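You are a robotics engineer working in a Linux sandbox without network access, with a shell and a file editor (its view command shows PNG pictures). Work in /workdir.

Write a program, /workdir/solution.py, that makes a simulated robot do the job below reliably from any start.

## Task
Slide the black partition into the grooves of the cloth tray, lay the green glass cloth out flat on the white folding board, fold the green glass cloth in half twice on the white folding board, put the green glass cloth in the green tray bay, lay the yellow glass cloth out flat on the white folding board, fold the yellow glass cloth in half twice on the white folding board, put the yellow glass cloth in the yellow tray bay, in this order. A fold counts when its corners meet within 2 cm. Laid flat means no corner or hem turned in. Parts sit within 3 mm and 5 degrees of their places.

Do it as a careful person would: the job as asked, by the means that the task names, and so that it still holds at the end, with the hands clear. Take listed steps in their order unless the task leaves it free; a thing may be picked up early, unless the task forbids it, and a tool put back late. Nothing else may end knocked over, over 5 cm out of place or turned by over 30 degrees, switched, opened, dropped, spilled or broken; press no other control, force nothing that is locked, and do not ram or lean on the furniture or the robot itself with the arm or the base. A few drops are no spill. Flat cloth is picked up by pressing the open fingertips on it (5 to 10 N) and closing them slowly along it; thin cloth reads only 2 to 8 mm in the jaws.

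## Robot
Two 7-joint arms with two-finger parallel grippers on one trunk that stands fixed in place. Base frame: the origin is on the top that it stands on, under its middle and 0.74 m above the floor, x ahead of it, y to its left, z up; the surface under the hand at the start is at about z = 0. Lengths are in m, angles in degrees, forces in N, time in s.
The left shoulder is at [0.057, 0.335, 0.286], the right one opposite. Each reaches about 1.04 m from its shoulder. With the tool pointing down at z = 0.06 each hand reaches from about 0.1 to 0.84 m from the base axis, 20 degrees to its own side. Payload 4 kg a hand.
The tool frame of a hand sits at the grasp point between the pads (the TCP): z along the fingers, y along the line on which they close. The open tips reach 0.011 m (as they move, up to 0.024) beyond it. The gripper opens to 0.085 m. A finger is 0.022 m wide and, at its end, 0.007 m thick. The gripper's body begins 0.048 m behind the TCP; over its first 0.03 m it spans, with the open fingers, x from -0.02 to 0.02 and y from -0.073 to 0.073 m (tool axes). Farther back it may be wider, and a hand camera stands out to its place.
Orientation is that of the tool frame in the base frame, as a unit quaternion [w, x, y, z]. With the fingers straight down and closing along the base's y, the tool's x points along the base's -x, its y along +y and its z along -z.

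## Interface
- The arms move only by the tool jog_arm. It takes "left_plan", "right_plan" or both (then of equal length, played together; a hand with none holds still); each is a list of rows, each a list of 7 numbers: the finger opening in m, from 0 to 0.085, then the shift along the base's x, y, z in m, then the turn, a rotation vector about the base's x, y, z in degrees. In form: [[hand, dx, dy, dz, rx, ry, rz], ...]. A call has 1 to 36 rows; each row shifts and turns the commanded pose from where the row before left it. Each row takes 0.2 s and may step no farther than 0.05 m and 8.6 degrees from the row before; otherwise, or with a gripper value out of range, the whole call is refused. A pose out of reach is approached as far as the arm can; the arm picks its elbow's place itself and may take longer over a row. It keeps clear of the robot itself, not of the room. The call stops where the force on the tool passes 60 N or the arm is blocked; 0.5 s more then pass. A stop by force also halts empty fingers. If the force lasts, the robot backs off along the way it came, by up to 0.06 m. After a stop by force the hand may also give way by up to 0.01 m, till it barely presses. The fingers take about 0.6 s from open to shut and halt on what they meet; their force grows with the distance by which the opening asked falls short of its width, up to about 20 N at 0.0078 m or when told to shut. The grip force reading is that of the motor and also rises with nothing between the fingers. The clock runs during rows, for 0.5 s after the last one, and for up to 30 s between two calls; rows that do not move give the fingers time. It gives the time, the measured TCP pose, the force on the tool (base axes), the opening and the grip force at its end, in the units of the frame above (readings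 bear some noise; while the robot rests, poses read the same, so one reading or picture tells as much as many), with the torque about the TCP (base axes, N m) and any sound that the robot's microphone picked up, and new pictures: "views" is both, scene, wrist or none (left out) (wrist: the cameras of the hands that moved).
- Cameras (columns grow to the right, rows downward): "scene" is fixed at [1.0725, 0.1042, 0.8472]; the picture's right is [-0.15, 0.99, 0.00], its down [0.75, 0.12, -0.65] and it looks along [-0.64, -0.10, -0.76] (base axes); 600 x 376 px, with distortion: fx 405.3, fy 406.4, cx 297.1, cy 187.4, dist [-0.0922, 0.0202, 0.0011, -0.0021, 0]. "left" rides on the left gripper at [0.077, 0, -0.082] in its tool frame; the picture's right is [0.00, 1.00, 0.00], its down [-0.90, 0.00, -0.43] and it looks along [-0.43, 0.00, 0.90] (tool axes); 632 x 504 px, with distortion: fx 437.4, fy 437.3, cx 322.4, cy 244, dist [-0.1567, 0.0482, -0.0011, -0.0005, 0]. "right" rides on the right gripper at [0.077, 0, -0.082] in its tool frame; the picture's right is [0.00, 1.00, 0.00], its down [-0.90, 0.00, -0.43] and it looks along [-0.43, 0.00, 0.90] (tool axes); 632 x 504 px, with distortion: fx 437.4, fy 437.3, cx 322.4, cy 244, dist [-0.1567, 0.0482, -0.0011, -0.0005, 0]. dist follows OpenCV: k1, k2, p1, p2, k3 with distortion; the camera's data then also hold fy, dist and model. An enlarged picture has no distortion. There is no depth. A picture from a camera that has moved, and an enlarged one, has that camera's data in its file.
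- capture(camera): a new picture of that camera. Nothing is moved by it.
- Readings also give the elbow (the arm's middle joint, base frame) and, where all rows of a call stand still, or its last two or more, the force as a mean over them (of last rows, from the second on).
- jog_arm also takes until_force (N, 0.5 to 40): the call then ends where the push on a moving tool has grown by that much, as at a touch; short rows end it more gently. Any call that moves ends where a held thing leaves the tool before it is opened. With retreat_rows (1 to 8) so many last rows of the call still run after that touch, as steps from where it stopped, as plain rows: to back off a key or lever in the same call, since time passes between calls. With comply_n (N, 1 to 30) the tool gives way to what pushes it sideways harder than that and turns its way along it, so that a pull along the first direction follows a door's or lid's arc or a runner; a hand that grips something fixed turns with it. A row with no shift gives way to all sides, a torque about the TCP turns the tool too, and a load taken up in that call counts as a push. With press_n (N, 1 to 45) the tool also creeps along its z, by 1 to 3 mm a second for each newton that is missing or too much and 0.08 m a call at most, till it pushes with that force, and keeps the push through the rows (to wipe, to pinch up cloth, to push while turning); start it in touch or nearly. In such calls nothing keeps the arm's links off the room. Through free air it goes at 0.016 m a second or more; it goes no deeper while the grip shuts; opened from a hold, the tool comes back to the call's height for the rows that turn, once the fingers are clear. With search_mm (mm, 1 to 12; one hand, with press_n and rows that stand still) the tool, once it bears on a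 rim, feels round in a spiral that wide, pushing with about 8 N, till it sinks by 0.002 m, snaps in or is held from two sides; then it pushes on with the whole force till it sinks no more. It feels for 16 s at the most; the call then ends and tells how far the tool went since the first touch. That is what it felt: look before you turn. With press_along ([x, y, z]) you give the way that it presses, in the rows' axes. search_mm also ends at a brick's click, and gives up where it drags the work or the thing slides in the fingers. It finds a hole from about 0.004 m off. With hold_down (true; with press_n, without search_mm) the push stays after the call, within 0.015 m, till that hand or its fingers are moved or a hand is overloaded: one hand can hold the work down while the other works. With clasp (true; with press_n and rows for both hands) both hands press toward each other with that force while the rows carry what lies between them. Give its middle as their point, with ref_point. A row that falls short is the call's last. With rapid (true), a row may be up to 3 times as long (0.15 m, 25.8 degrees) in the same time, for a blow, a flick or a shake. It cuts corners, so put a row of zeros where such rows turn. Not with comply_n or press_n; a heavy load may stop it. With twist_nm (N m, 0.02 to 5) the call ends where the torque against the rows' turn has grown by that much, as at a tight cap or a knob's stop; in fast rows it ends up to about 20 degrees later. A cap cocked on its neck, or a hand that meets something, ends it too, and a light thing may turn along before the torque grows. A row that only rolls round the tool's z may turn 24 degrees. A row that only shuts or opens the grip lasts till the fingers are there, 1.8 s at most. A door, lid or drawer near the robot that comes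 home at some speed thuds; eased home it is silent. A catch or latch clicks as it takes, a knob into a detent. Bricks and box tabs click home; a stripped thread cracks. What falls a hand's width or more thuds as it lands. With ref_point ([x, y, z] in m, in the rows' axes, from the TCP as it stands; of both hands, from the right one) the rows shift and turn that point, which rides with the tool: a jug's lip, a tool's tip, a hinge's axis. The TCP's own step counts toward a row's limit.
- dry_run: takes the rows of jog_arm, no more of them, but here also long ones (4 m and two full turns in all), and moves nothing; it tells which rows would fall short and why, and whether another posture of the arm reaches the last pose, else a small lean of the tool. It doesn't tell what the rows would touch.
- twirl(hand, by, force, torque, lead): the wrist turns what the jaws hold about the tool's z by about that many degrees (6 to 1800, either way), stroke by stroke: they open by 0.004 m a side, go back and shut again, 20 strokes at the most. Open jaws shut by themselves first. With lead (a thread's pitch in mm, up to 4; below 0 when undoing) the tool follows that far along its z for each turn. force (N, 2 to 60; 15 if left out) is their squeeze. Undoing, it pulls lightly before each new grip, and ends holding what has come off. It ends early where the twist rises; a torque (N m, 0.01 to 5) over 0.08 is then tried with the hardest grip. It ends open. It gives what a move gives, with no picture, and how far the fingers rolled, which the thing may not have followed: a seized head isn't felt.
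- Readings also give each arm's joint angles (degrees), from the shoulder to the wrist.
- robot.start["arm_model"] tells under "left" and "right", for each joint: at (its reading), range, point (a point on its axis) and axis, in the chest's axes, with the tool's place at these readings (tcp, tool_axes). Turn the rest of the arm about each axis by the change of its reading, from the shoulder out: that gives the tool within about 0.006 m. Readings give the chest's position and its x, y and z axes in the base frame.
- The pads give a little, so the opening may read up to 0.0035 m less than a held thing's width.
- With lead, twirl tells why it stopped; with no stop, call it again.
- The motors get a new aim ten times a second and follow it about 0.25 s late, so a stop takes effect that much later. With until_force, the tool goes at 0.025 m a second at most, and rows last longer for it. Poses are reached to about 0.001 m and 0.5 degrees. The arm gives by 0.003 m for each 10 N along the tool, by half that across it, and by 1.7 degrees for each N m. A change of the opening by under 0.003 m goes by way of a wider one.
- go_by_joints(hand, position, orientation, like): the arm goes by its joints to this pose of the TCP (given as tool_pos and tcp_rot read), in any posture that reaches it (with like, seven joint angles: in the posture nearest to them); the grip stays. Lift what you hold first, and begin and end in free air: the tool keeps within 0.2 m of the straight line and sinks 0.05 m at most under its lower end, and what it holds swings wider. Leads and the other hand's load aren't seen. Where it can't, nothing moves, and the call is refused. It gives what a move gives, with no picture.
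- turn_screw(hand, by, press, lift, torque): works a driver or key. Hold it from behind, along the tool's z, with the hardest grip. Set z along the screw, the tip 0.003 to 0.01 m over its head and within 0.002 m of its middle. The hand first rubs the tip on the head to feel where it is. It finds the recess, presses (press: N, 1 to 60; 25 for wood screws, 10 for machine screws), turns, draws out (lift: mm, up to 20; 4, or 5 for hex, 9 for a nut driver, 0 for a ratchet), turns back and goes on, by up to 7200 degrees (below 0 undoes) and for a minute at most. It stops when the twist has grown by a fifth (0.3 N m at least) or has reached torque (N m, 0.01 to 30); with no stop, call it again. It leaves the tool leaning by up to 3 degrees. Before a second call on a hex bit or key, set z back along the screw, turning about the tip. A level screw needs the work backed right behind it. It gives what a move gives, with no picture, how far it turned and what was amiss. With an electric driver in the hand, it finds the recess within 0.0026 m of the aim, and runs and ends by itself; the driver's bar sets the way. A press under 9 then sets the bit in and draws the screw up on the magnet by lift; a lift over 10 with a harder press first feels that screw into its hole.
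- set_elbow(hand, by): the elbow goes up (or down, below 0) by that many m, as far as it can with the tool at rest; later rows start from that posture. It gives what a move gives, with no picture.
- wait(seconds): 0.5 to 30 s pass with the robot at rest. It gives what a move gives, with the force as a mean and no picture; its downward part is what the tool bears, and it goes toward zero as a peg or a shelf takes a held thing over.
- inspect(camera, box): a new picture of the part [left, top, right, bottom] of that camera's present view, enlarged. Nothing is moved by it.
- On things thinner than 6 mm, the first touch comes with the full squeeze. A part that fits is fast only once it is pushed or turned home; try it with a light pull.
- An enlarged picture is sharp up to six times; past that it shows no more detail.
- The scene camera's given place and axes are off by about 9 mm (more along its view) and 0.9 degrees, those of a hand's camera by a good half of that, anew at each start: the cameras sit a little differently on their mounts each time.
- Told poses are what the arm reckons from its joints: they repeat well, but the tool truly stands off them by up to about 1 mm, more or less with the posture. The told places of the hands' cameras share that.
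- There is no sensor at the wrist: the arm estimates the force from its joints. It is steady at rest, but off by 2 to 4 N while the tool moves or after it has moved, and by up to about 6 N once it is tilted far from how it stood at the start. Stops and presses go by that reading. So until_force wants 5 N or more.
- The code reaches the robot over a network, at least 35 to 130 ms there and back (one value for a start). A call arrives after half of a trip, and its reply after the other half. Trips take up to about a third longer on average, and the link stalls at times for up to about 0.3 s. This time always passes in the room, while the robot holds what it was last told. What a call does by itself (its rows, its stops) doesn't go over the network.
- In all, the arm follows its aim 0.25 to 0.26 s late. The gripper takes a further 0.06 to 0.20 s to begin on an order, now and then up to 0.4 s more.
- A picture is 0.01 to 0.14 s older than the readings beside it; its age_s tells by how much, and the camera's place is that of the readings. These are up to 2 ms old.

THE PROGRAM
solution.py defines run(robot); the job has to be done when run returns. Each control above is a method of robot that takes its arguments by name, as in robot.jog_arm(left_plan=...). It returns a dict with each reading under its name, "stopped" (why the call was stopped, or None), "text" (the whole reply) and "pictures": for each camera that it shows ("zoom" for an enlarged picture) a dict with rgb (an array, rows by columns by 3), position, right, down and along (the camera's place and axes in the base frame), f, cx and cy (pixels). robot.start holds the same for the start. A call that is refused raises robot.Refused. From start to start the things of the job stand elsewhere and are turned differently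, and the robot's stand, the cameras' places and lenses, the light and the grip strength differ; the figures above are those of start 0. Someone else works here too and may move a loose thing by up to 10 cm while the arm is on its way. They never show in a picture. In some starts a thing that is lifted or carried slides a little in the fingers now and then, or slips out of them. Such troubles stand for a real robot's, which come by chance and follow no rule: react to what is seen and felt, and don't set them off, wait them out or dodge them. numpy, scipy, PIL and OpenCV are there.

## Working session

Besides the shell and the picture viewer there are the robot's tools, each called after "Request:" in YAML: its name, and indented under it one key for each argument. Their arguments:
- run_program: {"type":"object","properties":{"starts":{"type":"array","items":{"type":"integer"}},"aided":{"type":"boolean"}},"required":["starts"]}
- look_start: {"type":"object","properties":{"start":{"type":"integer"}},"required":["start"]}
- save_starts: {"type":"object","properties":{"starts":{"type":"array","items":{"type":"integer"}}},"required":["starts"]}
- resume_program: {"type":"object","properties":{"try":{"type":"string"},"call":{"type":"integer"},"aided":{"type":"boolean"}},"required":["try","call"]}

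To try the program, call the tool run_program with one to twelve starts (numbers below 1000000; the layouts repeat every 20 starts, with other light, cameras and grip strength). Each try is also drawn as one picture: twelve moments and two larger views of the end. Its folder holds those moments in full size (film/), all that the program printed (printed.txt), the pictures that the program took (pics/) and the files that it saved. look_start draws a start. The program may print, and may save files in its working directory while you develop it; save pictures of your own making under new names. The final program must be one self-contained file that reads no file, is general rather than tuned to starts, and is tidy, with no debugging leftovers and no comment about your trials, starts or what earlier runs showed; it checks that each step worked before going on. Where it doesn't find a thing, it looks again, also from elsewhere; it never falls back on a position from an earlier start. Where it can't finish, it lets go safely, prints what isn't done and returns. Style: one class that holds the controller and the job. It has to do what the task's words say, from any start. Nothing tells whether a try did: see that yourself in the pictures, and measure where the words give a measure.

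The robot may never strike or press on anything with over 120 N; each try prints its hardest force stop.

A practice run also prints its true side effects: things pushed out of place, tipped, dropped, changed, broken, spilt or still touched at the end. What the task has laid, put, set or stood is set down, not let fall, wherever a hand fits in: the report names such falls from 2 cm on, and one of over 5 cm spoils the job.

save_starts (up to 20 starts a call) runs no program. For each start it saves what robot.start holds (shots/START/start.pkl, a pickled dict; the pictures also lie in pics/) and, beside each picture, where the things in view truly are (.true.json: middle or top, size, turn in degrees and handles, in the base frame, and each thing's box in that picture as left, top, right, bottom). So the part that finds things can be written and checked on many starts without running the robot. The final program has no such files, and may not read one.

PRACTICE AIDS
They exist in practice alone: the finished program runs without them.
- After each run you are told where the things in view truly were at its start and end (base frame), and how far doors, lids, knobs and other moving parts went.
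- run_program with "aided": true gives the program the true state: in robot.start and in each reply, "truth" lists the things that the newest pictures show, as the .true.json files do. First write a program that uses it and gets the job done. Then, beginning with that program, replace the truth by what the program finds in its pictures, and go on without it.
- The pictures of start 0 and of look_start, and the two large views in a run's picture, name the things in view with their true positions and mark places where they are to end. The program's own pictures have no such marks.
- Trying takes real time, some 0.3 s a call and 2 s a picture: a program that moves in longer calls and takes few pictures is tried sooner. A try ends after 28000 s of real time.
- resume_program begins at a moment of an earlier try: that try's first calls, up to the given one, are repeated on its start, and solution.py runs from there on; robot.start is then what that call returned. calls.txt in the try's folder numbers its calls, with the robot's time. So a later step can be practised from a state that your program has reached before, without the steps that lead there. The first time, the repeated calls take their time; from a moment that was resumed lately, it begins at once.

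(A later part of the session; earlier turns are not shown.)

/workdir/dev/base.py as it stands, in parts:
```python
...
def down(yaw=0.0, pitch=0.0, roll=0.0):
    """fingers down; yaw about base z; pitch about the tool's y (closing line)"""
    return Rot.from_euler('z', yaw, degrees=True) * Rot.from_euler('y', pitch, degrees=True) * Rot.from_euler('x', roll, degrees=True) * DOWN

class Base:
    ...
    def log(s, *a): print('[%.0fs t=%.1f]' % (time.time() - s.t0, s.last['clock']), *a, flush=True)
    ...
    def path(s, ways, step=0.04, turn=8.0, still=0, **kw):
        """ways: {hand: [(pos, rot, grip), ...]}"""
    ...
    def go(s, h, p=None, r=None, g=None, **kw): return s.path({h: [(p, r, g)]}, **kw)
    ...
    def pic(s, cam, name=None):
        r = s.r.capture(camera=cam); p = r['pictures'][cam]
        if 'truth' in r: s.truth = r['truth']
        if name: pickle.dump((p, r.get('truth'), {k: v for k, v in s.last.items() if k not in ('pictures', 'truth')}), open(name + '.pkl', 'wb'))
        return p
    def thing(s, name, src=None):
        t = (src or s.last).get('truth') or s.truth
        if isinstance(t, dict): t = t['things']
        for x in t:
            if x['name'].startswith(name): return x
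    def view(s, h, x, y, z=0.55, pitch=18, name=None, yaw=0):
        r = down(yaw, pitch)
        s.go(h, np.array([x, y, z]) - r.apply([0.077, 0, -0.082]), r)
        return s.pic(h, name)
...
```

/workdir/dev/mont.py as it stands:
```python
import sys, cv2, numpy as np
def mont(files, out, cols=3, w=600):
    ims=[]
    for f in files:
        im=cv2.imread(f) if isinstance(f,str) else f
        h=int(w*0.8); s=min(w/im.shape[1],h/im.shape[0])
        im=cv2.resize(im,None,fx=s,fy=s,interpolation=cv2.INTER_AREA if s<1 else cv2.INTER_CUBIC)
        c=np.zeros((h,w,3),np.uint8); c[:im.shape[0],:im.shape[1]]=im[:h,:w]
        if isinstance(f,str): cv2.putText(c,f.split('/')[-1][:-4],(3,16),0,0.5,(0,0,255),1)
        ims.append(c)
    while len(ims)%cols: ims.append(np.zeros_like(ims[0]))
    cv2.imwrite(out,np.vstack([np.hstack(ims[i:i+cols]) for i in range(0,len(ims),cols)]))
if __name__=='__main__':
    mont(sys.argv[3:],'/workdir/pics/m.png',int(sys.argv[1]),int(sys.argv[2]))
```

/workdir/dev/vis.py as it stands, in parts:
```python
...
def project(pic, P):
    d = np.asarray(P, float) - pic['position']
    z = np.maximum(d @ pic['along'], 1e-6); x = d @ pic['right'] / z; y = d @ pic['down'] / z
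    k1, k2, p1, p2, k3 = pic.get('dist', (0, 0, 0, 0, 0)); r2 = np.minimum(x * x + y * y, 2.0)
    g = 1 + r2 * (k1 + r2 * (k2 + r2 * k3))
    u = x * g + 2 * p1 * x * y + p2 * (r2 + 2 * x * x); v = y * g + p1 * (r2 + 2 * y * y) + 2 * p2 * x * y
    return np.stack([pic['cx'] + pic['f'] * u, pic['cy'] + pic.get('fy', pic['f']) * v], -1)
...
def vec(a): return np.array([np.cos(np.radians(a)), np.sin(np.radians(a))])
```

View /workdir/pics/m.png

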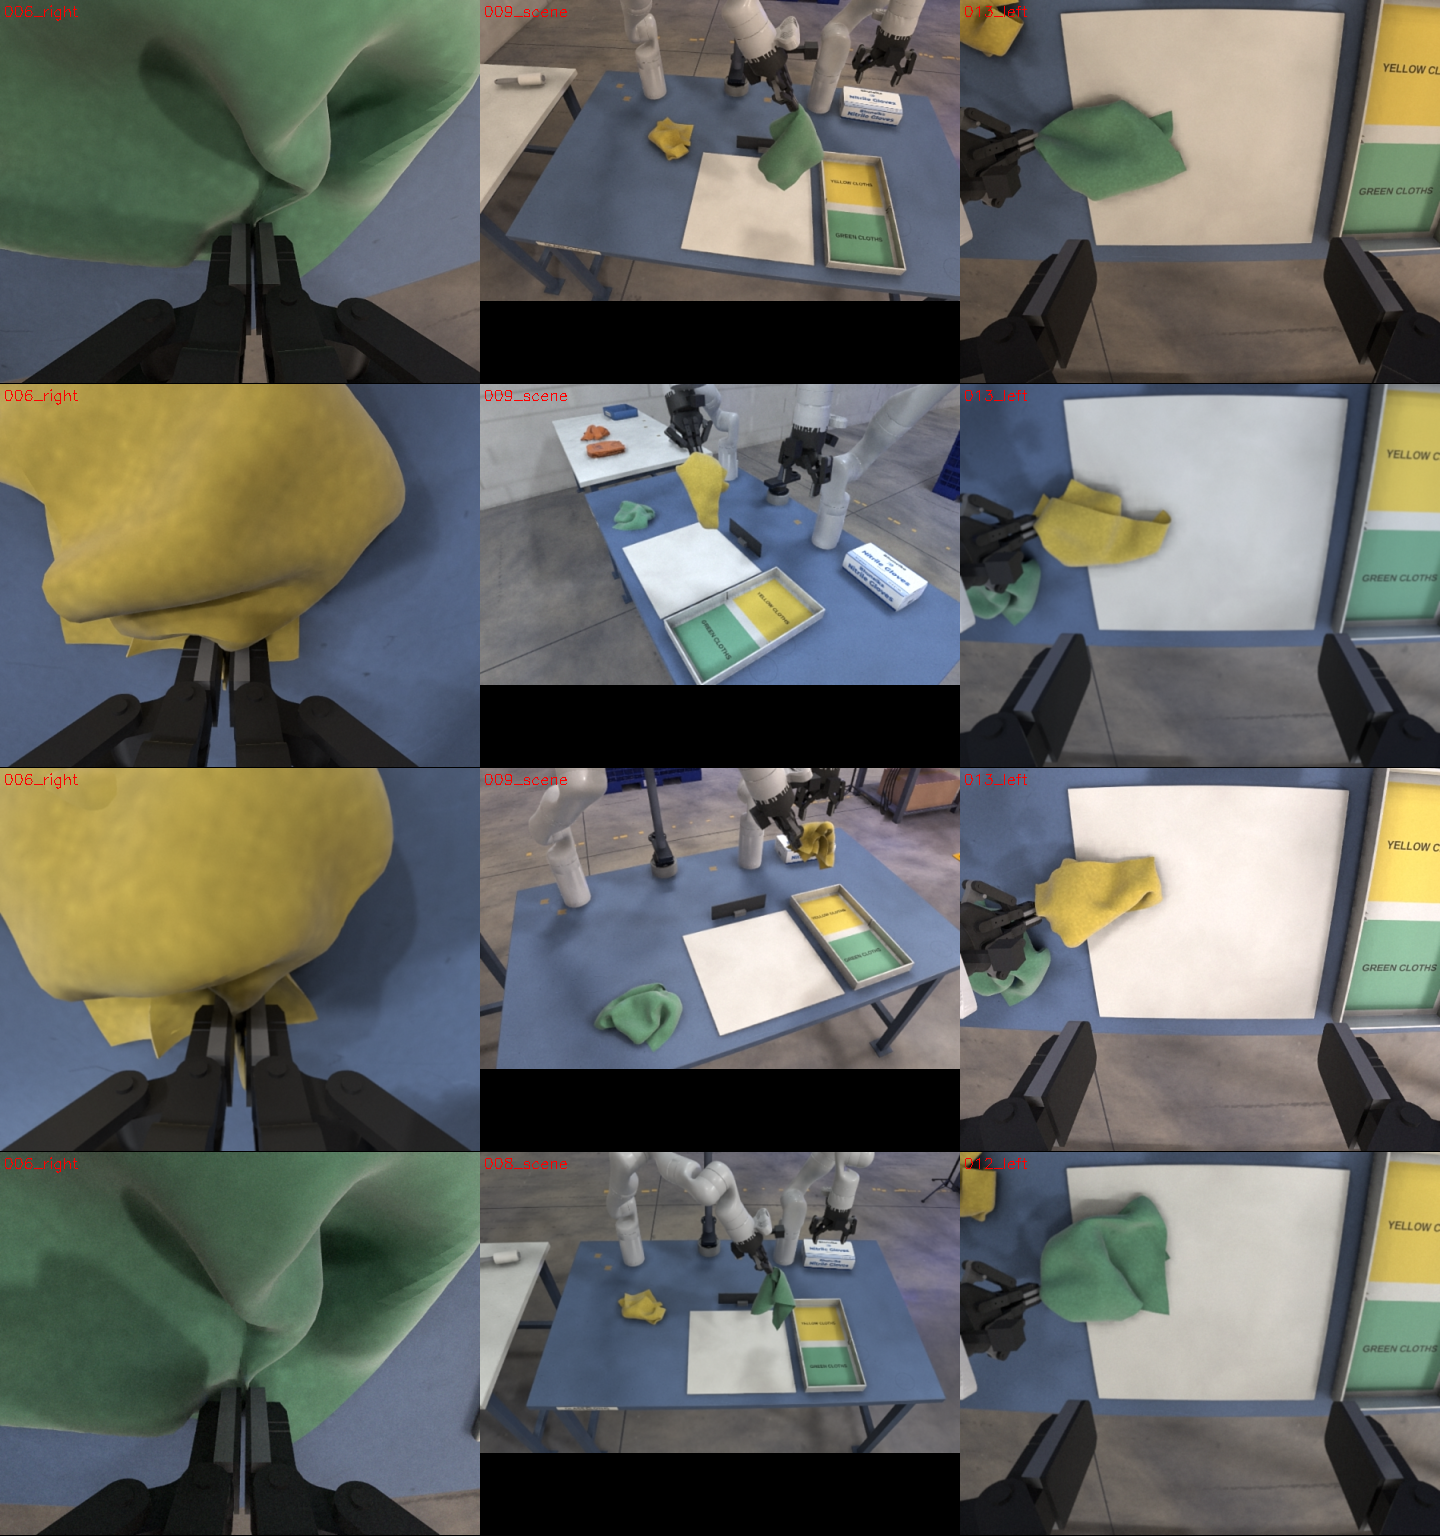

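```bash
cd /workdir && cat > dev/e7.py <<'EOF'
def run(robot):
    s = Base(robot); s.truth = robot.start['truth']
    B = np.array(s.thing('white')['top']); T = np.array(s.thing('cloth tray')['centre']); P = np.array(s.thing('partition')['centre'])
    def joints(h): s.log(h, s.last[h + '_joint angles'], s.last[h + '_elbow'])
    s.path({'left': [((0.35, 0.45, 0.30), down(0))], 'right': [((0.35, -0.40, 0.30), down(0))]})
    for h, sg in (('right', -1), ('left', 1)):
        for i, (yaw, back, z) in enumerate(((0, 0.15, 0.42), (90, 0.12, 0.30), (180, 0.10, 0.24))):
            xy = B[:2] - vec(sg * yaw) * back + ([0, -0.06] if h == 'right' and yaw != 90 else [0, -0.08] if h == 'right' else 0) + [-0.05 * (yaw > 0), 0]
            s.view(h, xy[0], xy[1], z, 0, f'cal_{h}{i}', sg * yaw); joints(h)
        if h == 'right': s.go('right', (0.35, -0.40, 0.30), down(-90))
    s.view('left', T[0] + 0.02, T[1], 0.26, 0, 'tray180', 180); joints('left')
    s.view('left', T[0] - 0.02, T[1], 0.26, 0, 'tray0', 0); joints('left')
    for sg in (-1, 1):
        s.view('left', T[0], T[1] + sg * 0.085, 0.20, 0, None, 0)
        p = s.pic('left'); u, v = project(p, [T[0], T[1] + sg * 0.092, 0.03])
        robot.inspect(camera='left', box=[int(u - 55), int(v - 44), int(u + 55), int(v + 44)])
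    s.view('left', T[0] - 0.0, T[1] + 0.02, 0.20, 0, 'tray90', 90); joints('left')
    p = s.pic('left'); u, v = project(p, [T[0], T[1] + 0.092, 0.02])
    robot.inspect(camera='left', box=[int(u - 55), int(v - 44), int(u + 55), int(v + 44)])
    s.view('left', P[0], P[1] - 0.09, 0.30, 0, 'part90', 90); joints('left')
    s.view('left', P[0] - 0.05, P[1], 0.26, 0, 'part0', 0); joints('left')
EOF
cat dev/base.py dev/vis.py dev/e7.py > solution.py
```

```text
(no output)
```

Request:
run_program:
  starts: [0,1,5,6,11,13,16,19]
  aided: true

```text
start 0: the program crashed; ended at 39 s after 22 calls; force stops 0; side effects: none; picture: runs/011_start0/film.png
truly, at the start (base frame, m): partition middle [0.32, 0.13, 0.03], turned 90.0 degrees; green glass cloth middle [0.607, -0.248, 0.016], its own corners [[0.598, -0.269, 0.001], [0.715, -0.244, 0.001], [0.599, -0.246, 0.003], [0.593, -0.234, 0.003]], 36% lying open; white folding board top [0.535, 0.105, 0.005], turned 90.0 degrees; green tray bay top [0.614, 0.415, 0.004], turned 90.0 degrees; yellow glass cloth middle [0.311, -0.198, 0.014], its own corners [[0.235, -0.152, 0.003], [0.354, -0.139, 0.001], [0.225, -0.219, 0.001], [0.23, -0.135, 0.001]], 29% lying open; yellow tray bay top [0.426, 0.415, 0.004], turned 90.0 degrees; cloth tray middle [0.52, 0.415, 0.018], turned 90.0 degrees
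truly, at the end (base frame, m): partition middle [0.32, 0.13, 0.03], turned 90.0 degrees; green glass cloth middle [0.607, -0.248, 0.016], its own corners [[0.598, -0.269, 0.001], [0.715, -0.244, 0.001], [0.599, -0.246, 0.003], [0.593, -0.234, 0.003]], 36% lying open; white folding board top [0.535, 0.105, 0.005], turned 90.0 degrees; green tray bay top [0.614, 0.415, 0.004], turned 90.0 degrees; yellow glass cloth middle [0.311, -0.198, 0.014], its own corners [[0.235, -0.152, 0.003], [0.354, -0.139, 0.001], [0.225, -0.219, 0.001], [0.23, -0.135, 0.001]], 29% lying open; cloth tray middle [0.52, 0.415, 0.018], turned 90.0 degrees
[7s t=6.9] right [21.9, 42.9, -55.0, 51.4, 34.2, 99.0, 117.5] [0.325, -0.2319, 0.5981]
[11s t=10.9] right [27.7, 45.5, -34.4, 61.7, 24.2, 79.2, 32.1] [0.327, -0.1971, 0.5829]
[16s t=14.0] right [34.1, 45.0, -11.7, 68.0, 8.7, 67.9, -45.9] [0.3089, -0.169, 0.584]
[22s t=21.3] left [-7.3, 34.2, -67.6, 74.0, 31.3, 91.3, 124.5] [0.2879, 0.368, 0.637]
[25s t=24.4] left [9.2, 36.1, -39.9, 81.5, 23.9, 70.9, 38.7] [0.3029, 0.298, 0.6279]
[29s t=28.4] left [17.5, 35.1, -14.7, 87.7, 9.9, 58.5, -34.7] [0.2911, 0.263, 0.631]
[33s t=30.8] left [-22.4, 23.0, -13.8, 104.3, 6.4, 53.3, 5.6] [0.208, 0.397, 0.6739]
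[38s t=36.1] left [8.7, 37.5, 31.4, 82.3, -20.5, 65.7, -154.6] [0.3169, 0.2969, 0.6179]
Traceback (most recent call last):
  File "solution.py", line 125, in run
    robot.inspect(camera='left', box=[int(u - 55), int(v - 44), int(u + 55), int(v + 44)])
    ~~~~~~~~~~~~~^^^^^^^^^^^^^^^^^^^^^^^^^^^^^^^^^^^^^^^^^^^^^^^^^^^^^^^^^^^^^^^^^^^^^^^^^
Refused: -1 is not a number from 0 to 504

start 1: the program crashed; ended at 37 s after 22 calls; force stops 0; side effects: none; picture: runs/011_start1/film.png
truly, at the start (base frame, m): partition middle [0.32, 0.13, 0.03], turned 90.0 degrees; green glass cloth middle [0.609, -0.178, 0.016], its own corners [[0.603, -0.2, 0.001], [0.715, -0.158, 0.001], [0.601, -0.176, 0.003], [0.593, -0.166, 0.003]], 36% lying open; white folding board top [0.535, 0.105, 0.005], turned 90.0 degrees; green tray bay top [0.614, 0.415, 0.004], turned 90.0 degrees; yellow glass cloth middle [0.338, -0.277, 0.014], its own corners [[0.258, -0.239, 0.003], [0.375, -0.214, 0.001], [0.255, -0.307, 0.001], [0.252, -0.222, 0.001]], 30% lying open; yellow tray bay top [0.426, 0.415, 0.004], turned 90.0 degrees; cloth tray middle [0.52, 0.415, 0.018], turned 90.0 degrees
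truly, at the end (base frame, m): partition middle [0.32, 0.13, 0.03], turned 90.0 degrees; green glass cloth middle [0.609, -0.178, 0.016], its own corners [[0.603, -0.2, 0.001], [0.715, -0.158, 0.001], [0.601, -0.176, 0.003], [0.593, -0.166, 0.003]], 36% lying open; white folding board top [0.535, 0.105, 0.005], turned 90.0 degrees; green tray bay top [0.614, 0.415, 0.004], turned 90.0 degrees; yellow glass cloth middle [0.338, -0.277, 0.014], its own corners [[0.258, -0.239, 0.003], [0.375, -0.214, 0.001], [0.255, -0.307, 0.001], [0.252, -0.222, 0.001]], 30% lying open; yellow tray bay top [0.426, 0.415, 0.004], turned 90.0 degrees; cloth tray middle [0.52, 0.415, 0.018], turned 90.0 degrees
[7s t=7.3] right [22.1, 42.8, -54.8, 51.6, 34.0, 98.9, 117.5] [0.3239, -0.232, 0.5979]
[10s t=10.7] right [27.8, 45.5, -33.9, 61.6, 23.9, 79.3, 32.1] [0.3259, -0.1971, 0.5829]
[14s t=14.0] right [33.7, 45.0, -12.6, 68.1, 9.9, 67.8, -46.6] [0.3101, -0.17, 0.584]
[21s t=21.1] left [-6.9, 35.1, -68.6, 73.8, 32.3, 91.8, 123.5] [0.294, 0.3679, 0.6341]
[24s t=24.3] left [8.9, 36.3, -40.9, 81.4, 24.8, 71.3, 37.8] [0.3041, 0.2991, 0.6268]
[28s t=27.5] left [15.9, 35.1, -17.2, 88.1, 11.4, 58.2, -36.2] [0.2932, 0.27, 0.6312]
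[31s t=29.9] left [-22.8, 23.2, -14.7, 103.9, 7.1, 53.6, 5.3] [0.209, 0.3989, 0.673]
[36s t=35.4] left [-38.9, 47.9, -57.7, 80.4, 40.9, 73.6, 158.7] [0.2952, 0.5311, 0.572]
Traceback (most recent call last):
  File "solution.py", line 125, in run
    robot.inspect(camera='left', box=[int(u - 55), int(v - 44), int(u + 55), int(v + 44)])
    ~~~~~~~~~~~~~^^^^^^^^^^^^^^^^^^^^^^^^^^^^^^^^^^^^^^^^^^^^^^^^^^^^^^^^^^^^^^^^^^^^^^^^^
Refused: -3 is not a number from 0 to 504

start 5: the program crashed; ended at 31 s after 22 calls; force stops 0; side effects: none; picture: runs/011_start5/film.png
truly, at the start (base frame, m): partition middle [0.22, 0.18, 0.03], turned 90.0 degrees; green glass cloth middle [0.482, -0.175, 0.016], its own corners [[0.478, -0.198, 0.001], [0.587, -0.149, 0.001], [0.474, -0.175, 0.003], [0.466, -0.165, 0.003]], 36% lying open; white folding board top [0.435, 0.155, 0.005], turned 90.0 degrees; green tray bay top [0.514, 0.465, 0.004], turned 90.0 degrees; yellow glass cloth middle [0.215, -0.154, 0.014], its own corners [[0.126, -0.147, 0.003], [0.226, -0.081, 0.001], [0.148, -0.211, 0.001], [0.114, -0.134, 0.001]], 30% lying open; yellow tray bay top [0.326, 0.465, 0.004], turned 90.0 degrees; cloth tray middle [0.42, 0.465, 0.018], turned 90.0 degrees
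truly, at the end (base frame, m): partition middle [0.22, 0.18, 0.03], turned 90.0 degrees; green glass cloth middle [0.482, -0.175, 0.016], its own corners [[0.478, -0.198, 0.001], [0.587, -0.149, 0.001], [0.474, -0.175, 0.003], [0.466, -0.165, 0.003]], 36% lying open; white folding board top [0.435, 0.155, 0.005], turned 90.0 degrees; green tray bay top [0.514, 0.465, 0.004], turned 90.0 degrees; yellow glass cloth middle [0.215, -0.154, 0.014], its own corners [[0.126, -0.147, 0.003], [0.226, -0.081, 0.001], [0.148, -0.211, 0.001], [0.114, -0.134, 0.001]], 30% lying open; yellow tray bay top [0.326, 0.465, 0.004], turned 90.0 degrees; cloth tray middle [0.42, 0.465, 0.018], turned 90.0 degrees
[6s t=7.3] right [29.9, 39.1, -55.9, 59.6, 31.5, 95.5, 104.2] [0.2911, -0.207, 0.616]
[10s t=10.8] right [37.5, 41.3, -32.9, 69.5, 22.1, 75.4, 20.8] [0.2819, -0.1679, 0.6042]
[14s t=13.9] right [45.1, 40.3, -9.6, 76.8, 6.8, 63.5, -55.4] [0.255, -0.142, 0.608]
[22s t=21.9] left [90.3, 42.1, 113.9, 96.5, -38.6, 100.6, -157.9] [0.0731, 0.043, 0.5939]
[24s t=23.9] NOTE None ['left hand out of reach, approached as far as the arm can: row 6 (row 6: joint 6, 7 at its end (1 is at the shoulder); short by 0.01 m and 7.0 degrees)']
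[25s t=23.9] left [77.8, 65.2, 127.5, 101.2, -54.3, 117.5, -175.7] [0.1571, -0.042, 0.458]
[26s t=24.9] NOTE None ['left hand out of reach, approached as far as the arm can: row 1 (row 1: joint 6, 7 at its end (1 is at the shoulder); short by 0.007 m and 8.0 degrees)']
[27s t=24.9] left [77.7, 65.1, 127.4, 101.4, -54.1, 117.3, -175.4] [0.1569, -0.0421, 0.4591]
[28s t=26.6] NOTE None ['left hand out of reach, approached as far as the arm can: row 1 (row 1: joint 6, 7 at its end (1 is at the shoulder); short by 0.014 m and 7.0 degrees)']
[29s t=26.6] left [77.5, 65.2, 127.9, 102.5, -54.1, 116.9, -175.7] [0.158, -0.0419, 0.458]
[33s t=29.2] left [29.0, 55.1, 91.1, 101.0, -55.1, 84.5, -109.0] [0.3709, 0.1711, 0.5209]
Traceback (most recent call last):
  File "solution.py", line 125, in run
    robot.inspect(camera='left', box=[int(u - 55), int(v - 44), int(u + 55), int(v + 44)])
    ~~~~~~~~~~~~~^^^^^^^^^^^^^^^^^^^^^^^^^^^^^^^^^^^^^^^^^^^^^^^^^^^^^^^^^^^^^^^^^^^^^^^^^
Refused: -3 is not a number from 0 to 504

start 6: the program crashed; ended at 36 s after 22 calls; force stops 0; side effects: none; picture: runs/011_start6/film.png
truly, at the start (base frame, m): partition middle [0.27, 0.18, 0.03], turned 90.0 degrees; green glass cloth middle [0.576, -0.194, 0.016], its own corners [[0.567, -0.215, 0.001], [0.684, -0.194, 0.001], [0.569, -0.192, 0.003], [0.563, -0.18, 0.003]], 36% lying open; white folding board top [0.485, 0.155, 0.005], turned 90.0 degrees; green tray bay top [0.564, 0.465, 0.004], turned 90.0 degrees; yellow glass cloth middle [0.321, -0.201, 0.014], its own corners [[0.239, -0.168, 0.003], [0.354, -0.135, 0.001], [0.24, -0.236, 0.001], [0.231, -0.152, 0.001]], 30% lying open; yellow tray bay top [0.376, 0.465, 0.004], turned 90.0 degrees; cloth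 tray middle [0.47, 0.465, 0.018], turned 90.0 degrees
truly, at the end (base frame, m): partition middle [0.27, 0.18, 0.03], turned 90.0 degrees; green glass cloth middle [0.576, -0.194, 0.016], its own corners [[0.567, -0.215, 0.001], [0.684, -0.194, 0.001], [0.569, -0.192, 0.003], [0.563, -0.18, 0.003]], 36% lying open; white folding board top [0.485, 0.155, 0.005], turned 90.0 degrees; green tray bay top [0.564, 0.465, 0.004], turned 90.0 degrees; yellow glass cloth middle [0.321, -0.201, 0.014], its own corners [[0.239, -0.168, 0.003], [0.354, -0.135, 0.001], [0.24, -0.236, 0.001], [0.231, -0.152, 0.001]], 30% lying open; yellow tray bay top [0.376, 0.465, 0.004], turned 90.0 degrees; cloth tray middle [0.47, 0.465, 0.018], turned 90.0 degrees
[6s t=6.5] right [29.7, 43.2, -54.6, 51.2, 34.2, 98.8, 110.3] [0.311, -0.1961, 0.596]
[10s t=9.6] right [35.3, 45.9, -33.7, 60.6, 24.1, 80.1, 25.3] [0.3082, -0.162, 0.5811]
[14s t=12.6] right [40.4, 44.8, -12.9, 68.3, 9.9, 67.9, -53.5] [0.2892, -0.143, 0.585]
[20s t=18.8] left [-22.2, 27.5, -75.9, 86.4, 26.7, 87.0, 126.2] [0.231, 0.411, 0.662]
[23s t=21.9] left [1.0, 28.4, -43.1, 95.0, 20.8, 65.3, 40.4] [0.256, 0.3341, 0.6581]
[27s t=25.0] left [10.8, 28.1, -18.5, 101.2, 11.1, 52.6, -34.0] [0.2538, 0.299, 0.6581]
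[30s t=28.1] left [-31.3, 19.2, -13.1, 110.2, 5.3, 51.0, 15.8] [0.1741, 0.4061, 0.6838]
[36s t=34.1] left [-48.3, 43.2, -56.7, 88.7, 37.8, 68.7, 164.8] [0.2428, 0.5481, 0.5962]
Traceback (most recent call last):
  File "solution.py", line 125, in run
    robot.inspect(camera='left', box=[int(u - 55), int(v - 44), int(u + 55), int(v + 44)])
    ~~~~~~~~~~~~~^^^^^^^^^^^^^^^^^^^^^^^^^^^^^^^^^^^^^^^^^^^^^^^^^^^^^^^^^^^^^^^^^^^^^^^^^
Refused: -3 is not a number from 0 to 504

start 11: the program crashed; ended at 38 s after 26 calls; force stops 0; side effects: none; picture: runs/011_start11/film.png
truly, at the start (base frame, m): partition middle [0.32, 0.18, 0.03], turned 90.0 degrees; green glass cloth middle [0.604, -0.205, 0.016], its own corners [[0.599, -0.227, 0.001], [0.709, -0.18, 0.001], [0.595, -0.204, 0.003], [0.587, -0.194, 0.003]], 36% lying open; white folding board top [0.535, 0.155, 0.005], turned 90.0 degrees; green tray bay top [0.614, 0.465, 0.004], turned 90.0 degrees; yellow glass cloth middle [0.33, -0.2, 0.014], its own corners [[0.258, -0.148, 0.003], [0.378, -0.144, 0.001], [0.242, -0.214, 0.001], [0.255, -0.13, 0.001]], 30% lying open; yellow tray bay top [0.426, 0.465, 0.004], turned 90.0 degrees; cloth tray middle [0.52, 0.465, 0.018], turned 90.0 degrees
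truly, at the end (base frame, m): green glass cloth middle [0.604, -0.205, 0.016], its own corners [[0.599, -0.227, 0.001], [0.709, -0.18, 0.001], [0.595, -0.204, 0.003], [0.587, -0.194, 0.003]], 36% lying open; white folding board top [0.535, 0.155, 0.005], turned 90.0 degrees; green tray bay top [0.614, 0.465, 0.004], turned 90.0 degrees; yellow glass cloth middle [0.33, -0.2, 0.014], its own corners [[0.258, -0.148, 0.003], [0.378, -0.144, 0.001], [0.242, -0.214, 0.001], [0.255, -0.13, 0.001]], 30% lying open; yellow tray bay top [0.426, 0.465, 0.004], turned 90.0 degrees; cloth tray middle [0.52, 0.465, 0.018], turned 90.0 degrees
[7s t=7.2] right [31.3, 47.7, -51.9, 39.8, 36.7, 103.2, 117.5] [0.3271, -0.177, 0.5729]
[11s t=10.3] right [33.8, 50.8, -34.5, 50.8, 26.4, 84.5, 29.7] [0.3321, -0.155, 0.555]
[15s t=13.5] right [36.5, 50.3, -15.8, 57.6, 12.3, 73.7, -49.9] [0.3228, -0.143, 0.556]
[21s t=19.7] left [-16.9, 33.5, -72.6, 77.8, 31.7, 91.0, 127.9] [0.2751, 0.4051, 0.6399]
[24s t=22.7] left [1.2, 33.7, -42.1, 86.5, 23.5, 68.9, 42.7] [0.2901, 0.332, 0.6381]
[27s t=25.7] left [10.0, 33.1, -17.5, 91.9, 11.1, 56.8, -30.8] [0.286, 0.296, 0.6392]
[30s t=28.2] left [-30.5, 24.9, -16.2, 101.6, 8.4, 54.5, 11.1] [0.2079, 0.4241, 0.6679]
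[35s t=33.4] left [-43.4, 49.5, -58.4, 77.8, 42.0, 75.0, 164.3] [0.284, 0.5542, 0.5629]
Traceback (most recent call last):
  File "solution.py", line 125, in run
    robot.inspect(camera='left', box=[int(u - 55), int(v - 44), int(u + 55), int(v + 44)])
    ~~~~~~~~~~~~~^^^^^^^^^^^^^^^^^^^^^^^^^^^^^^^^^^^^^^^^^^^^^^^^^^^^^^^^^^^^^^^^^^^^^^^^^
Refused: -3 is not a number from 0 to 504

start 13: the program crashed; ended at 36 s after 22 calls; force stops 0; side effects: none; picture: runs/011_start13/film.png
truly, at the start (base frame, m): partition middle [0.32, 0.13, 0.03], turned 90.0 degrees; green glass cloth middle [0.617, -0.251, 0.016], its own corners [[0.61, -0.272, 0.001], [0.724, -0.237, 0.001], [0.609, -0.249, 0.003], [0.601, -0.238, 0.003]], 36% lying open; white folding board top [0.535, 0.105, 0.005], turned 90.0 degrees; green tray bay top [0.614, 0.415, 0.004], turned 90.0 degrees; yellow glass cloth middle [0.359, -0.28, 0.014], its own corners [[0.279, -0.243, 0.003], [0.395, -0.217, 0.001], [0.276, -0.311, 0.001], [0.272, -0.226, 0.001]], 29% lying open; yellow tray bay top [0.426, 0.415, 0.004], turned 90.0 degrees; cloth tray middle [0.52, 0.415, 0.018], turned 90.0 degrees
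truly, at the end (base frame, m): partition middle [0.32, 0.13, 0.03], turned 90.0 degrees; green glass cloth middle [0.617, -0.251, 0.016], its own corners [[0.61, -0.272, 0.001], [0.724, -0.237, 0.001], [0.609, -0.249, 0.003], [0.601, -0.238, 0.003]], 36% lying open; white folding board top [0.535, 0.105, 0.005], turned 90.0 degrees; green tray bay top [0.614, 0.415, 0.004], turned 90.0 degrees; yellow glass cloth middle [0.359, -0.28, 0.014], its own corners [[0.279, -0.243, 0.003], [0.395, -0.217, 0.001], [0.276, -0.311, 0.001], [0.272, -0.226, 0.001]], 29% lying open; yellow tray bay top [0.426, 0.415, 0.004], turned 90.0 degrees; cloth tray middle [0.52, 0.415, 0.018], turned 90.0 degrees
[7s t=7.1] right [22.0, 43.0, -55.0, 51.5, 34.2, 98.9, 117.4] [0.3249, -0.231, 0.5969]
[10s t=10.2] right [27.9, 45.8, -34.1, 61.0, 24.0, 80.0, 31.9] [0.3272, -0.196, 0.582]
[15s t=13.3] right [34.5, 45.2, -11.4, 67.3, 9.2, 68.6, -46.0] [0.308, -0.166, 0.5831]
[20s t=19.6] left [-5.8, 33.4, -64.7, 73.6, 29.8, 90.8, 125.6] [0.285, 0.3618, 0.6402]
[24s t=22.6] left [10.8, 35.3, -36.5, 81.2, 21.6, 70.7, 40.8] [0.2971, 0.2912, 0.6312]
[27s t=25.7] left [18.7, 35.0, -12.7, 87.7, 8.7, 58.5, -33.9] [0.2892, 0.2581, 0.631]
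[30s t=28.8] left [-20.9, 23.0, -12.2, 103.9, 5.9, 53.7, 6.1] [0.21, 0.393, 0.674]
[36s t=34.0] left [-37.4, 46.5, -54.3, 80.3, 38.3, 72.5, 160.6] [0.295, 0.5201, 0.579]
Traceback (most recent call last):
  File "solution.py", line 125, in run
    robot.inspect(camera='left', box=[int(u - 55), int(v - 44), int(u + 55), int(v + 44)])
    ~~~~~~~~~~~~~^^^^^^^^^^^^^^^^^^^^^^^^^^^^^^^^^^^^^^^^^^^^^^^^^^^^^^^^^^^^^^^^^^^^^^^^^
Refused: -2 is not a number from 0 to 504

start 16: the program crashed; ended at 36 s after 22 calls; force stops 0; side effects: none; picture: runs/011_start16/film.png
truly, at the start (base frame, m): partition middle [0.22, 0.18, 0.03], turned 90.0 degrees; green glass cloth middle [0.497, -0.204, 0.016], its own corners [[0.489, -0.226, 0.001], [0.605, -0.196, 0.001], [0.49, -0.202, 0.003], [0.483, -0.191, 0.003]], 36% lying open; white folding board top [0.435, 0.155, 0.005], turned 90.0 degrees; green tray bay top [0.514, 0.465, 0.004], turned 90.0 degrees; yellow glass cloth middle [0.239, -0.128, 0.014], its own corners [[0.159, -0.09, 0.003], [0.277, -0.066, 0.001], [0.155, -0.158, 0.001], [0.153, -0.073, 0.001]], 30% lying open; yellow tray bay top [0.326, 0.465, 0.004], turned 90.0 degrees; cloth tray middle [0.42, 0.465, 0.018], turned 90.0 degrees
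truly, at the end (base frame, m): partition middle [0.22, 0.18, 0.03], turned 90.0 degrees; green glass cloth middle [0.497, -0.204, 0.016], its own corners [[0.489, -0.226, 0.001], [0.605, -0.196, 0.001], [0.49, -0.202, 0.003], [0.483, -0.191, 0.003]], 36% lying open; white folding board top [0.435, 0.155, 0.005], turned 90.0 degrees; green tray bay top [0.514, 0.465, 0.004], turned 90.0 degrees; yellow glass cloth middle [0.239, -0.128, 0.014], its own corners [[0.159, -0.09, 0.003], [0.277, -0.066, 0.001], [0.155, -0.158, 0.001], [0.153, -0.073, 0.001]], 30% lying open; cloth tray middle [0.42, 0.465, 0.018], turned 90.0 degrees
[7s t=7.3] right [81.8, 36.5, 57.1, 62.0, -29.4, 95.7, 146.3] [0.1049, -0.0789, 0.6213]
[10s t=10.3] right [86.0, 51.6, 72.3, 72.0, -48.2, 88.0, 68.7] [0.093, 0.002, 0.5432]
[15s t=13.4] right [86.0, 63.4, 85.2, 78.5, -62.8, 90.9, -8.4] [0.0979, 0.047, 0.4682]
[21s t=19.7] left [-27.4, 18.8, -76.4, 93.4, 18.5, 82.7, 129.1] [0.1699, 0.399, 0.686]
[24s t=22.7] left [2.0, 22.3, -43.3, 103.3, 17.9, 61.1, 38.2] [0.2159, 0.3321, 0.677]
[28s t=25.8] left [13.4, 22.7, -17.6, 109.7, 9.0, 48.7, -35.8] [0.2178, 0.2981, 0.6753]
[31s t=28.8] left [-32.8, 13.9, -10.2, 117.6, 3.2, 49.0, 20.9] [0.1409, 0.3889, 0.694]
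[37s t=34.9] left [-52.0, 36.0, -53.1, 98.0, 31.8, 62.7, 168.8] [0.203, 0.5269, 0.629]
Traceback (most recent call last):
  File "solution.py", line 125, in run
    robot.inspect(camera='left', box=[int(u - 55), int(v - 44), int(u + 55), int(v + 44)])
    ~~~~~~~~~~~~~^^^^^^^^^^^^^^^^^^^^^^^^^^^^^^^^^^^^^^^^^^^^^^^^^^^^^^^^^^^^^^^^^^^^^^^^^
Refused: -1 is not a number from 0 to 504

start 19: the program crashed; ended at 36 s after 22 calls; force stops 0; side effects: none; picture: runs/011_start19/film.png
truly, at the start (base frame, m): partition middle [0.27, 0.13, 0.03], turned 90.0 degrees; green glass cloth middle [0.546, -0.236, 0.016], its own corners [[0.542, -0.258, 0.001], [0.65, -0.207, 0.001], [0.538, -0.235, 0.004], [0.529, -0.225, 0.003]], 35% lying open; white folding board top [0.485, 0.105, 0.005], turned 90.0 degrees; green tray bay top [0.564, 0.415, 0.004], turned 90.0 degrees; yellow glass cloth middle [0.279, -0.24, 0.014], its own corners [[0.19, -0.232, 0.003], [0.292, -0.168, 0.001], [0.211, -0.297, 0.001], [0.178, -0.219, 0.001]], 30% lying open; yellow tray bay top [0.376, 0.415, 0.004], turned 90.0 degrees; cloth tray middle [0.47, 0.415, 0.018], turned 90.0 degrees
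truly, at the end (base frame, m): partition middle [0.27, 0.13, 0.03], turned 90.0 degrees; green glass cloth middle [0.546, -0.236, 0.016], its own corners [[0.542, -0.258, 0.001], [0.65, -0.207, 0.001], [0.538, -0.235, 0.004], [0.529, -0.225, 0.003]], 35% lying open; white folding board top [0.485, 0.105, 0.005], turned 90.0 degrees; green tray bay top [0.564, 0.415, 0.004], turned 90.0 degrees; yellow glass cloth middle [0.279, -0.24, 0.014], its own corners [[0.19, -0.232, 0.003], [0.292, -0.168, 0.001], [0.211, -0.297, 0.001], [0.178, -0.219, 0.001]], 30% lying open; yellow tray bay top [0.376, 0.415, 0.004], turned 90.0 degrees; cloth tray middle [0.47, 0.415, 0.018], turned 90.0 degrees
[7s t=6.6] right [20.8, 38.8, -57.8, 61.0, 32.1, 95.5, 111.0] [0.3048, -0.245, 0.6172]
[10s t=9.7] right [29.5, 40.4, -33.2, 71.0, 21.5, 75.0, 28.1] [0.2979, -0.203, 0.609]
[15s t=12.8] right [37.3, 40.2, -10.8, 77.1, 7.9, 63.6, -48.9] [0.279, -0.1701, 0.6078]
[22s t=19.3] left [-11.4, 29.8, -72.6, 82.3, 28.6, 88.2, 120.5] [0.258, 0.38, 0.6538]
[25s t=22.4] left [9.1, 31.1, -41.1, 90.2, 21.6, 66.9, 35.2] [0.2719, 0.303, 0.6478]
[29s t=26.2] left [18.4, 30.1, -16.4, 97.2, 10.0, 53.9, -38.3] [0.2611, 0.269, 0.651]
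[32s t=28.6] left [-24.3, 17.4, -13.3, 112.7, 5.4, 50.2, 8.0] [0.1712, 0.386, 0.6881]
[36s t=33.9] left [8.6, 30.9, 29.1, 93.3, -16.6, 60.0, -154.6] [0.2768, 0.3032, 0.6451]
Traceback (most recent call last):
  File "solution.py", line 125, in run
    robot.inspect(camera='left', box=[int(u - 55), int(v - 44), int(u + 55), int(v + 44)])
    ~~~~~~~~~~~~~^^^^^^^^^^^^^^^^^^^^^^^^^^^^^^^^^^^^^^^^^^^^^^^^^^^^^^^^^^^^^^^^^^^^^^^^^
Refused: -7 is not a number from 0 to 504
```

```bash
cd /workdir; R=$(ls -d runs/*_start0 | tail -1); python3 dev/mont.py 4 450 $(ls $R/pics/*.png | grep -v 000_ | awk 'NR!=9 && NR!=12 && NR!=15')
```

```text
(no output)
```

View /workdir/pics/m.png

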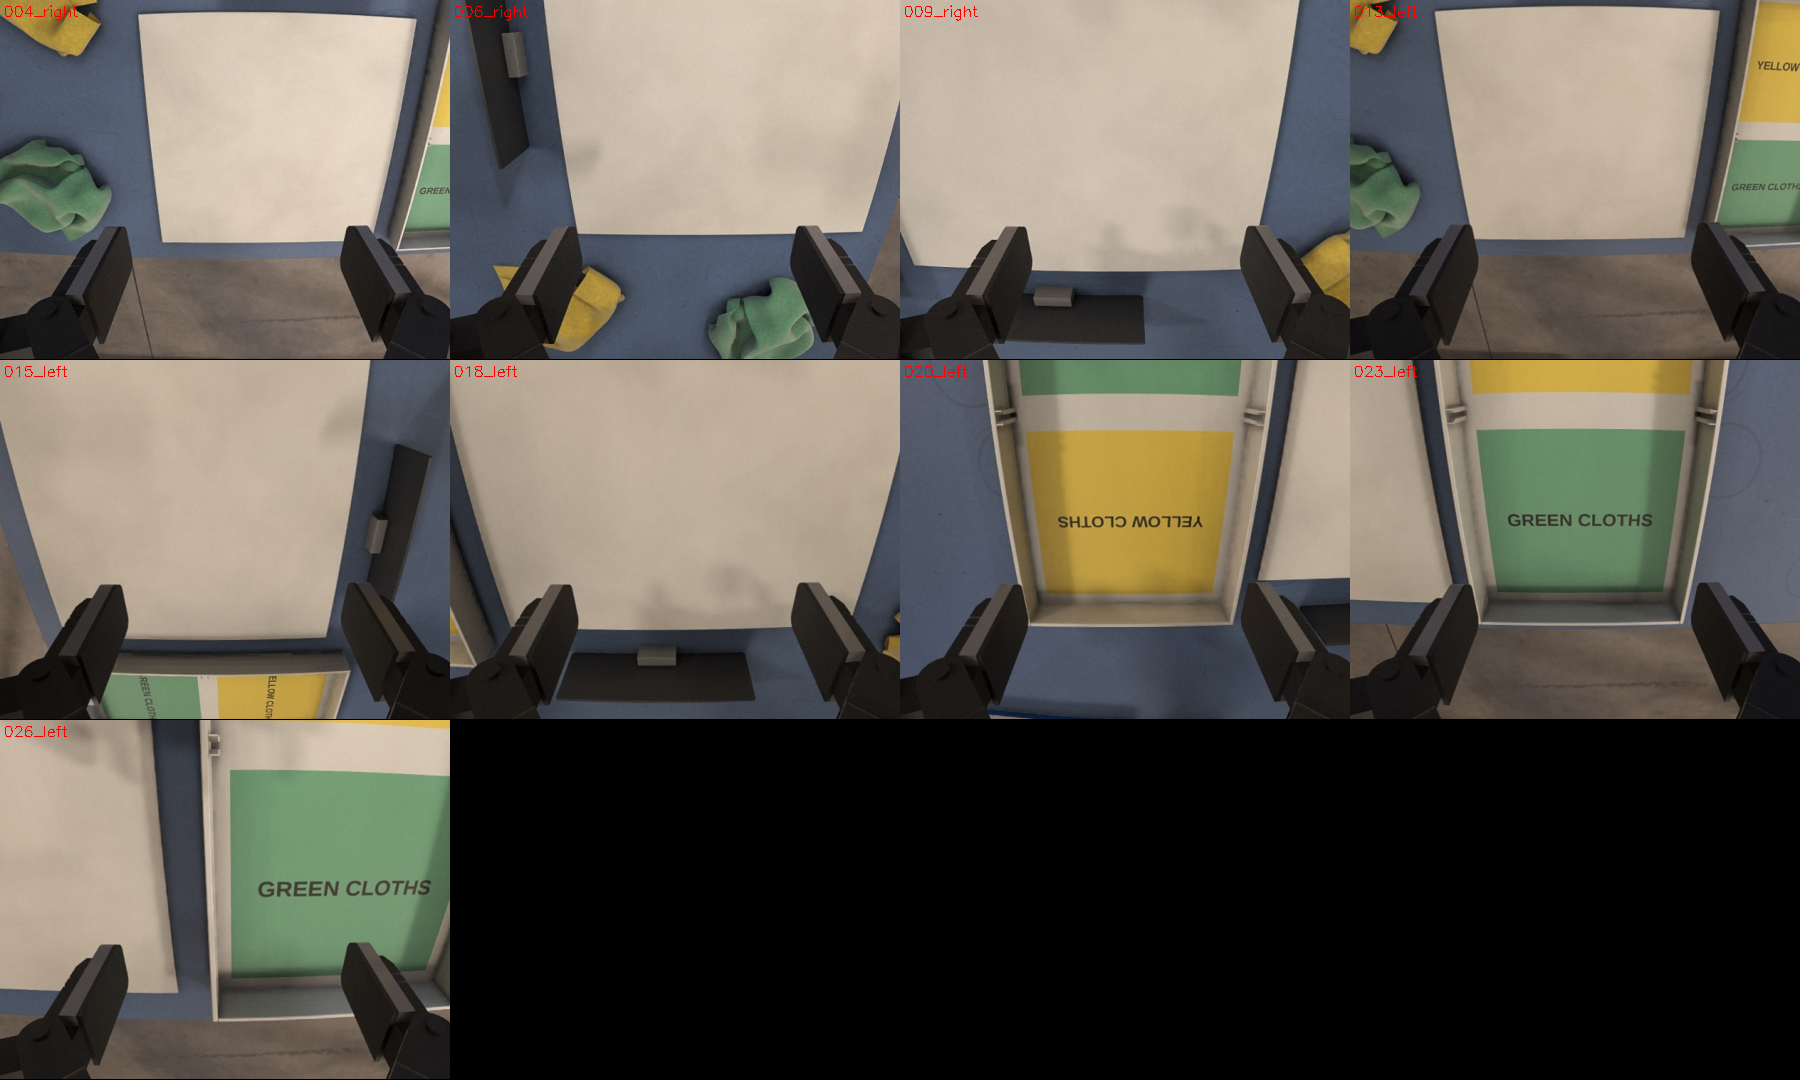

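```bash
cd /workdir && cat > dev/cal_test.py <<'EOF'
import pickle, glob, json, sys
import numpy as np, cv2
from scipy.spatial.transform import Rotation as Rot
from scipy.optimize import least_squares
exec(open('/workdir/dev/vis.py').read())
np.set_printoptions(precision=2, suppress=True, linewidth=200)
def corrected(pic, m):
    R = np.stack([pic['right'], pic['down'], pic['along']], 1); U, _, V = np.linalg.svd(R); R = U @ V
    Q = R @ Rot.from_rotvec(m[3:]).as_matrix()
    return dict(pic, position=pic['position'] + R @ m[:3], right=Q[:, 0], down=Q[:, 1], along=Q[:, 2])
def axes(pic): return np.stack([pic['right'], pic['down'], pic['along']], 1)
def sample(img, uv):
    uv = uv.astype(np.float32); return cv2.remap(img, uv[..., 0], uv[..., 1], cv2.INTER_LINEAR)
def clear(pic, uv):
    u, v = uv[..., 0], uv[..., 1]; h, w = pic['rgb'].shape[:2]
    return (u > 3) & (u < w - 4) & (v > 3) & (v < h - 4) & ((v < 300) | ((u > 200) & (u < 455)))
def rect_edges(cx, cy, a, lx, ly, z):
    ex = np.array([np.cos(a), np.sin(a), 0]); ey = np.array([-np.sin(a), np.cos(a), 0]); c = np.array([cx, cy, z])
    return [(c + ex * lx / 2, ex, ly), (c - ex * lx / 2, -ex, ly), (c + ey * ly / 2, ey, lx), (c - ey * ly / 2, -ey, lx)]
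def find_edge(pic, img, edge, span, least):
    mid, n, length = edge; t = np.cross([0, 0, 1], n)
    P = mid + np.linspace(-0.45, 0.45, 31)[:, None] * length * t
    off = np.arange(-span, span + 1e-9, 0.00025)
    uv = project(pic, P[:, None] + off[None, :, None] * n)
    g = -np.gradient(cv2.GaussianBlur(sample(img, uv), (0, 0), 2.5, sigmaY=0.01), axis=1) * 4
    g = g * clear(pic, uv)
    i = np.clip(g.argmax(1), 4, len(off) - 5); r = np.arange(len(P))
    ok = (g[r, i] > least) & clear(pic, uv[r, i - 4]) & clear(pic, uv[r, i + 4]) & (i > 4) & (i < len(off) - 5)
    a, b, c = g[r, i - 1], g[r, i], g[r, i + 1]
    d = off[i] + 0.00025 * 0.5 * (a - c) / np.minimum(a - 2 * b + c, -1e-9)
    return ((P + d[:, None] * n)[ok] - pic['position']) @ axes(pic)
def miss(pic, rays, edge):
    w = rays @ axes(pic).T; P = pic['position'] + w * ((edge[0][2] - pic['position'][2]) / w[:, 2])[:, None]
    return (P - edge[0]) @ edge[1]
def calib(pics, B, verbose=True):
    x = np.zeros(12 + 6); x[12:] = [B[0], B[1], 0, 0.346, 0.356, 0.005]; x0 = x.copy()
    sig = np.array(([0.004] * 3 + [0.008] * 3) * 2 + [0.05, 0.05, 0.1, 0.001, 0.001, 0.0005])
    cam = lambda x, h, p: corrected(p, x[6 * h:6 * h + 6])
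    for span in (0.02, 0.005, 0.003):
        obs = [(h, p, [find_edge(cam(x, h, p), p['rgb'][..., 0].astype(np.float32), e, span, 12) for e in rect_edges(*x[12:])]) for h, p in pics]
        def res(x):
            E = rect_edges(*x[12:]); out = []
            for h, p, rr in obs:
                c = cam(x, h, p); out += [miss(c, r, e) / 0.0005 for r, e in zip(rr, E)]
            return np.concatenate(out + [(x - x0) / sig * 3])
        sol = least_squares(res, x, x_scale=sig, loss='soft_l1'); x = sol.x
    if verbose: print(' rms mm %.2f n %d' % (np.sqrt(np.mean(sol.fun[:-18] ** 2)) * 0.5, len(sol.fun)), 'L', x[:3] * 1e3, np.degrees(x[3:6]), 'R', x[6:9] * 1e3, np.degrees(x[9:12]), 'board err', (x[12:] - x0[12:]) * 1e3)
    return x
def load(R):
    pics = [(k, pickle.load(open(f'{R}/cal_{h}{i}.pkl', 'rb'))[0]) for k, h in enumerate(('left', 'right')) for i in range(3)]
    s = int(R.split('start')[1]) % 20
    T = {t['name']: t for t in json.load(open(f'/workdir/shots/{s}/pics/000_scene.true.json'))['things']}
    return pics, T
if __name__ == '__main__':
  for R in sorted(glob.glob('/workdir/runs/011_*')):
    pics, T = load(R); print(R[-7:], end='')
    x = calib(pics, T['white folding board']['top'])
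    c = T['cloth tray']['centre']; ims = []
    for nm in ('tray180', 'tray0'):
        p = corrected(pickle.load(open(f'{R}/{nm}.pkl', 'rb'))[0], x[:6])
        for z, nm2 in ((0.004, 'floor'), (0.036, 'rim')):
            out = []
            if nm2 == 'rim':
                img = p['rgb'][..., 0].astype(np.float32)
                for e in rect_edges(c[0], c[1], 0, 0.38, 0.2, z):
                    r = find_edge(p, img, e, 0.004, 12); out.append(np.median(miss(p, r, e)) * 1e3 if len(r) > 3 else np.nan)
            else:
                f = p['rgb'].astype(np.float32) + 8; img = 100 * (np.log(f[..., 1]) - 0.5 * np.log(f[..., 0] * f[..., 2]))
                for sg in (1, -1):
                    for e in rect_edges(c[0] + sg * 0.095, c[1], 0, 0.16, 0.16, z):
                        r = find_edge(p, img, e, 0.008, 4); out.append(np.median(miss(p, r, e)) * 1e3 if len(r) > 3 else np.nan)
            if R.endswith(('t0', 't1', 't6')): print('     ', nm, nm2, np.array(out))
EOF
python3 dev/cal_test.py; ls runs/011_start11/pics | tail -4
```

```text
_start0 rms mm 0.19 n 432 L [-3.14  3.02 -1.07] [-0.28  0.51 -0.07] R [-2.93  2.95 -3.55] [ 0.32  0.1  -0.38] board err [ 0.67 -0.15  9.57  2.88  2.64 -0.05]
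      tray180 floor [  nan  0.64  5.43  4.37  0.85 -1.51  4.03  5.4 ]
      tray180 rim [  nan -1.   -0.56 -0.13]
      tray0 floor [-0.65  0.18  4.31  5.23  1.33   nan  3.26   nan]
      tray0 rim [-0.15   nan -1.14  0.43]
_start1 rms mm 0.25 n 431 L [-1.49  2.87 -3.33] [ 0.04 -0.31  0.36] R [-5.96  1.34 -1.47] [ 0.3  -0.16  0.52] board err [ 0.87 -0.56 -2.11  3.15  2.92 -0.07]
      tray180 floor [  nan  0.82  4.77  5.08  0.49 -1.8   4.62  4.53]
      tray180 rim [  nan -0.74 -0.15 -0.19]
      tray0 floor [ 0.46 -1.09  4.19  5.49  2.39   nan  4.31  5.44]
      tray0 rim [ 1.37   nan -0.67  0.48]
start11 rms mm 0.37 n 434 L [-0.2   1.14 -1.04] [ 0.03 -0.19  0.02] R [  8.37  -2.89 -10.98] [ 0.48 -0.07 -0.31] board err [-1.1  -0.37  4.11  2.71  2.54 -0.03]
start13 rms mm 0.18 n 432 L [-1.79  0.86  0.94] [ 0.07 -0.02  0.1 ] R [  0.86   0.99 -14.77] [ 0.3  -0.6   1.31] board err [  0.67  -0.22 -13.75   2.36   2.35  -0.03]
start16 rms mm 0.32 n 425 L [ 0.86 -7.13  2.23] [0.1  0.11 0.18] R [6.61 3.67 2.07] [ 0.11 -0.3   0.55] board err [-0.01 -0.95 -3.09  2.37  2.2   0.02]
start19 rms mm 0.46 n 443 L [ -0.12   0.35 -15.86] [-0.13 -0.56  0.97] R [-1.82 -4.29 -9.61] [-0.64  0.05  0.71] board err [ -0.7    0.15 -12.85   2.01   2.4   -0.02]
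_start5 rms mm 0.16 n 524 L [ 1.43 -1.04  2.31] [-0.4  -0.45  0.47] R [4.78 0.23 6.27] [-0.3  -0.48  0.  ] board err [-0.4  -0.14 -7.24  1.07  0.98  0.04]
_start6 rms mm 0.32 n 422 L [ 0.92  2.07 -0.26] [-0.    0.02  0.29] R [ 5.37 -4.93  1.89] [-0.06 -0.74  0.31] board err [ 0.91 -0.89 -8.41  3.    2.78  0.  ]
      tray180 floor [  nan  0.62  3.94  5.89  0.63 -1.99  4.54  4.54]
      tray180 rim [  nan -1.04 -0.47  0.23]
      tray0 floor [ 0.23 -0.85  4.92  4.66  2.11   nan  5.96  3.73]
      tray0 rim [ 1.28   nan  0.47 -0.63]
029_left.json
029_left.png
030_left.json
030_left.png
```

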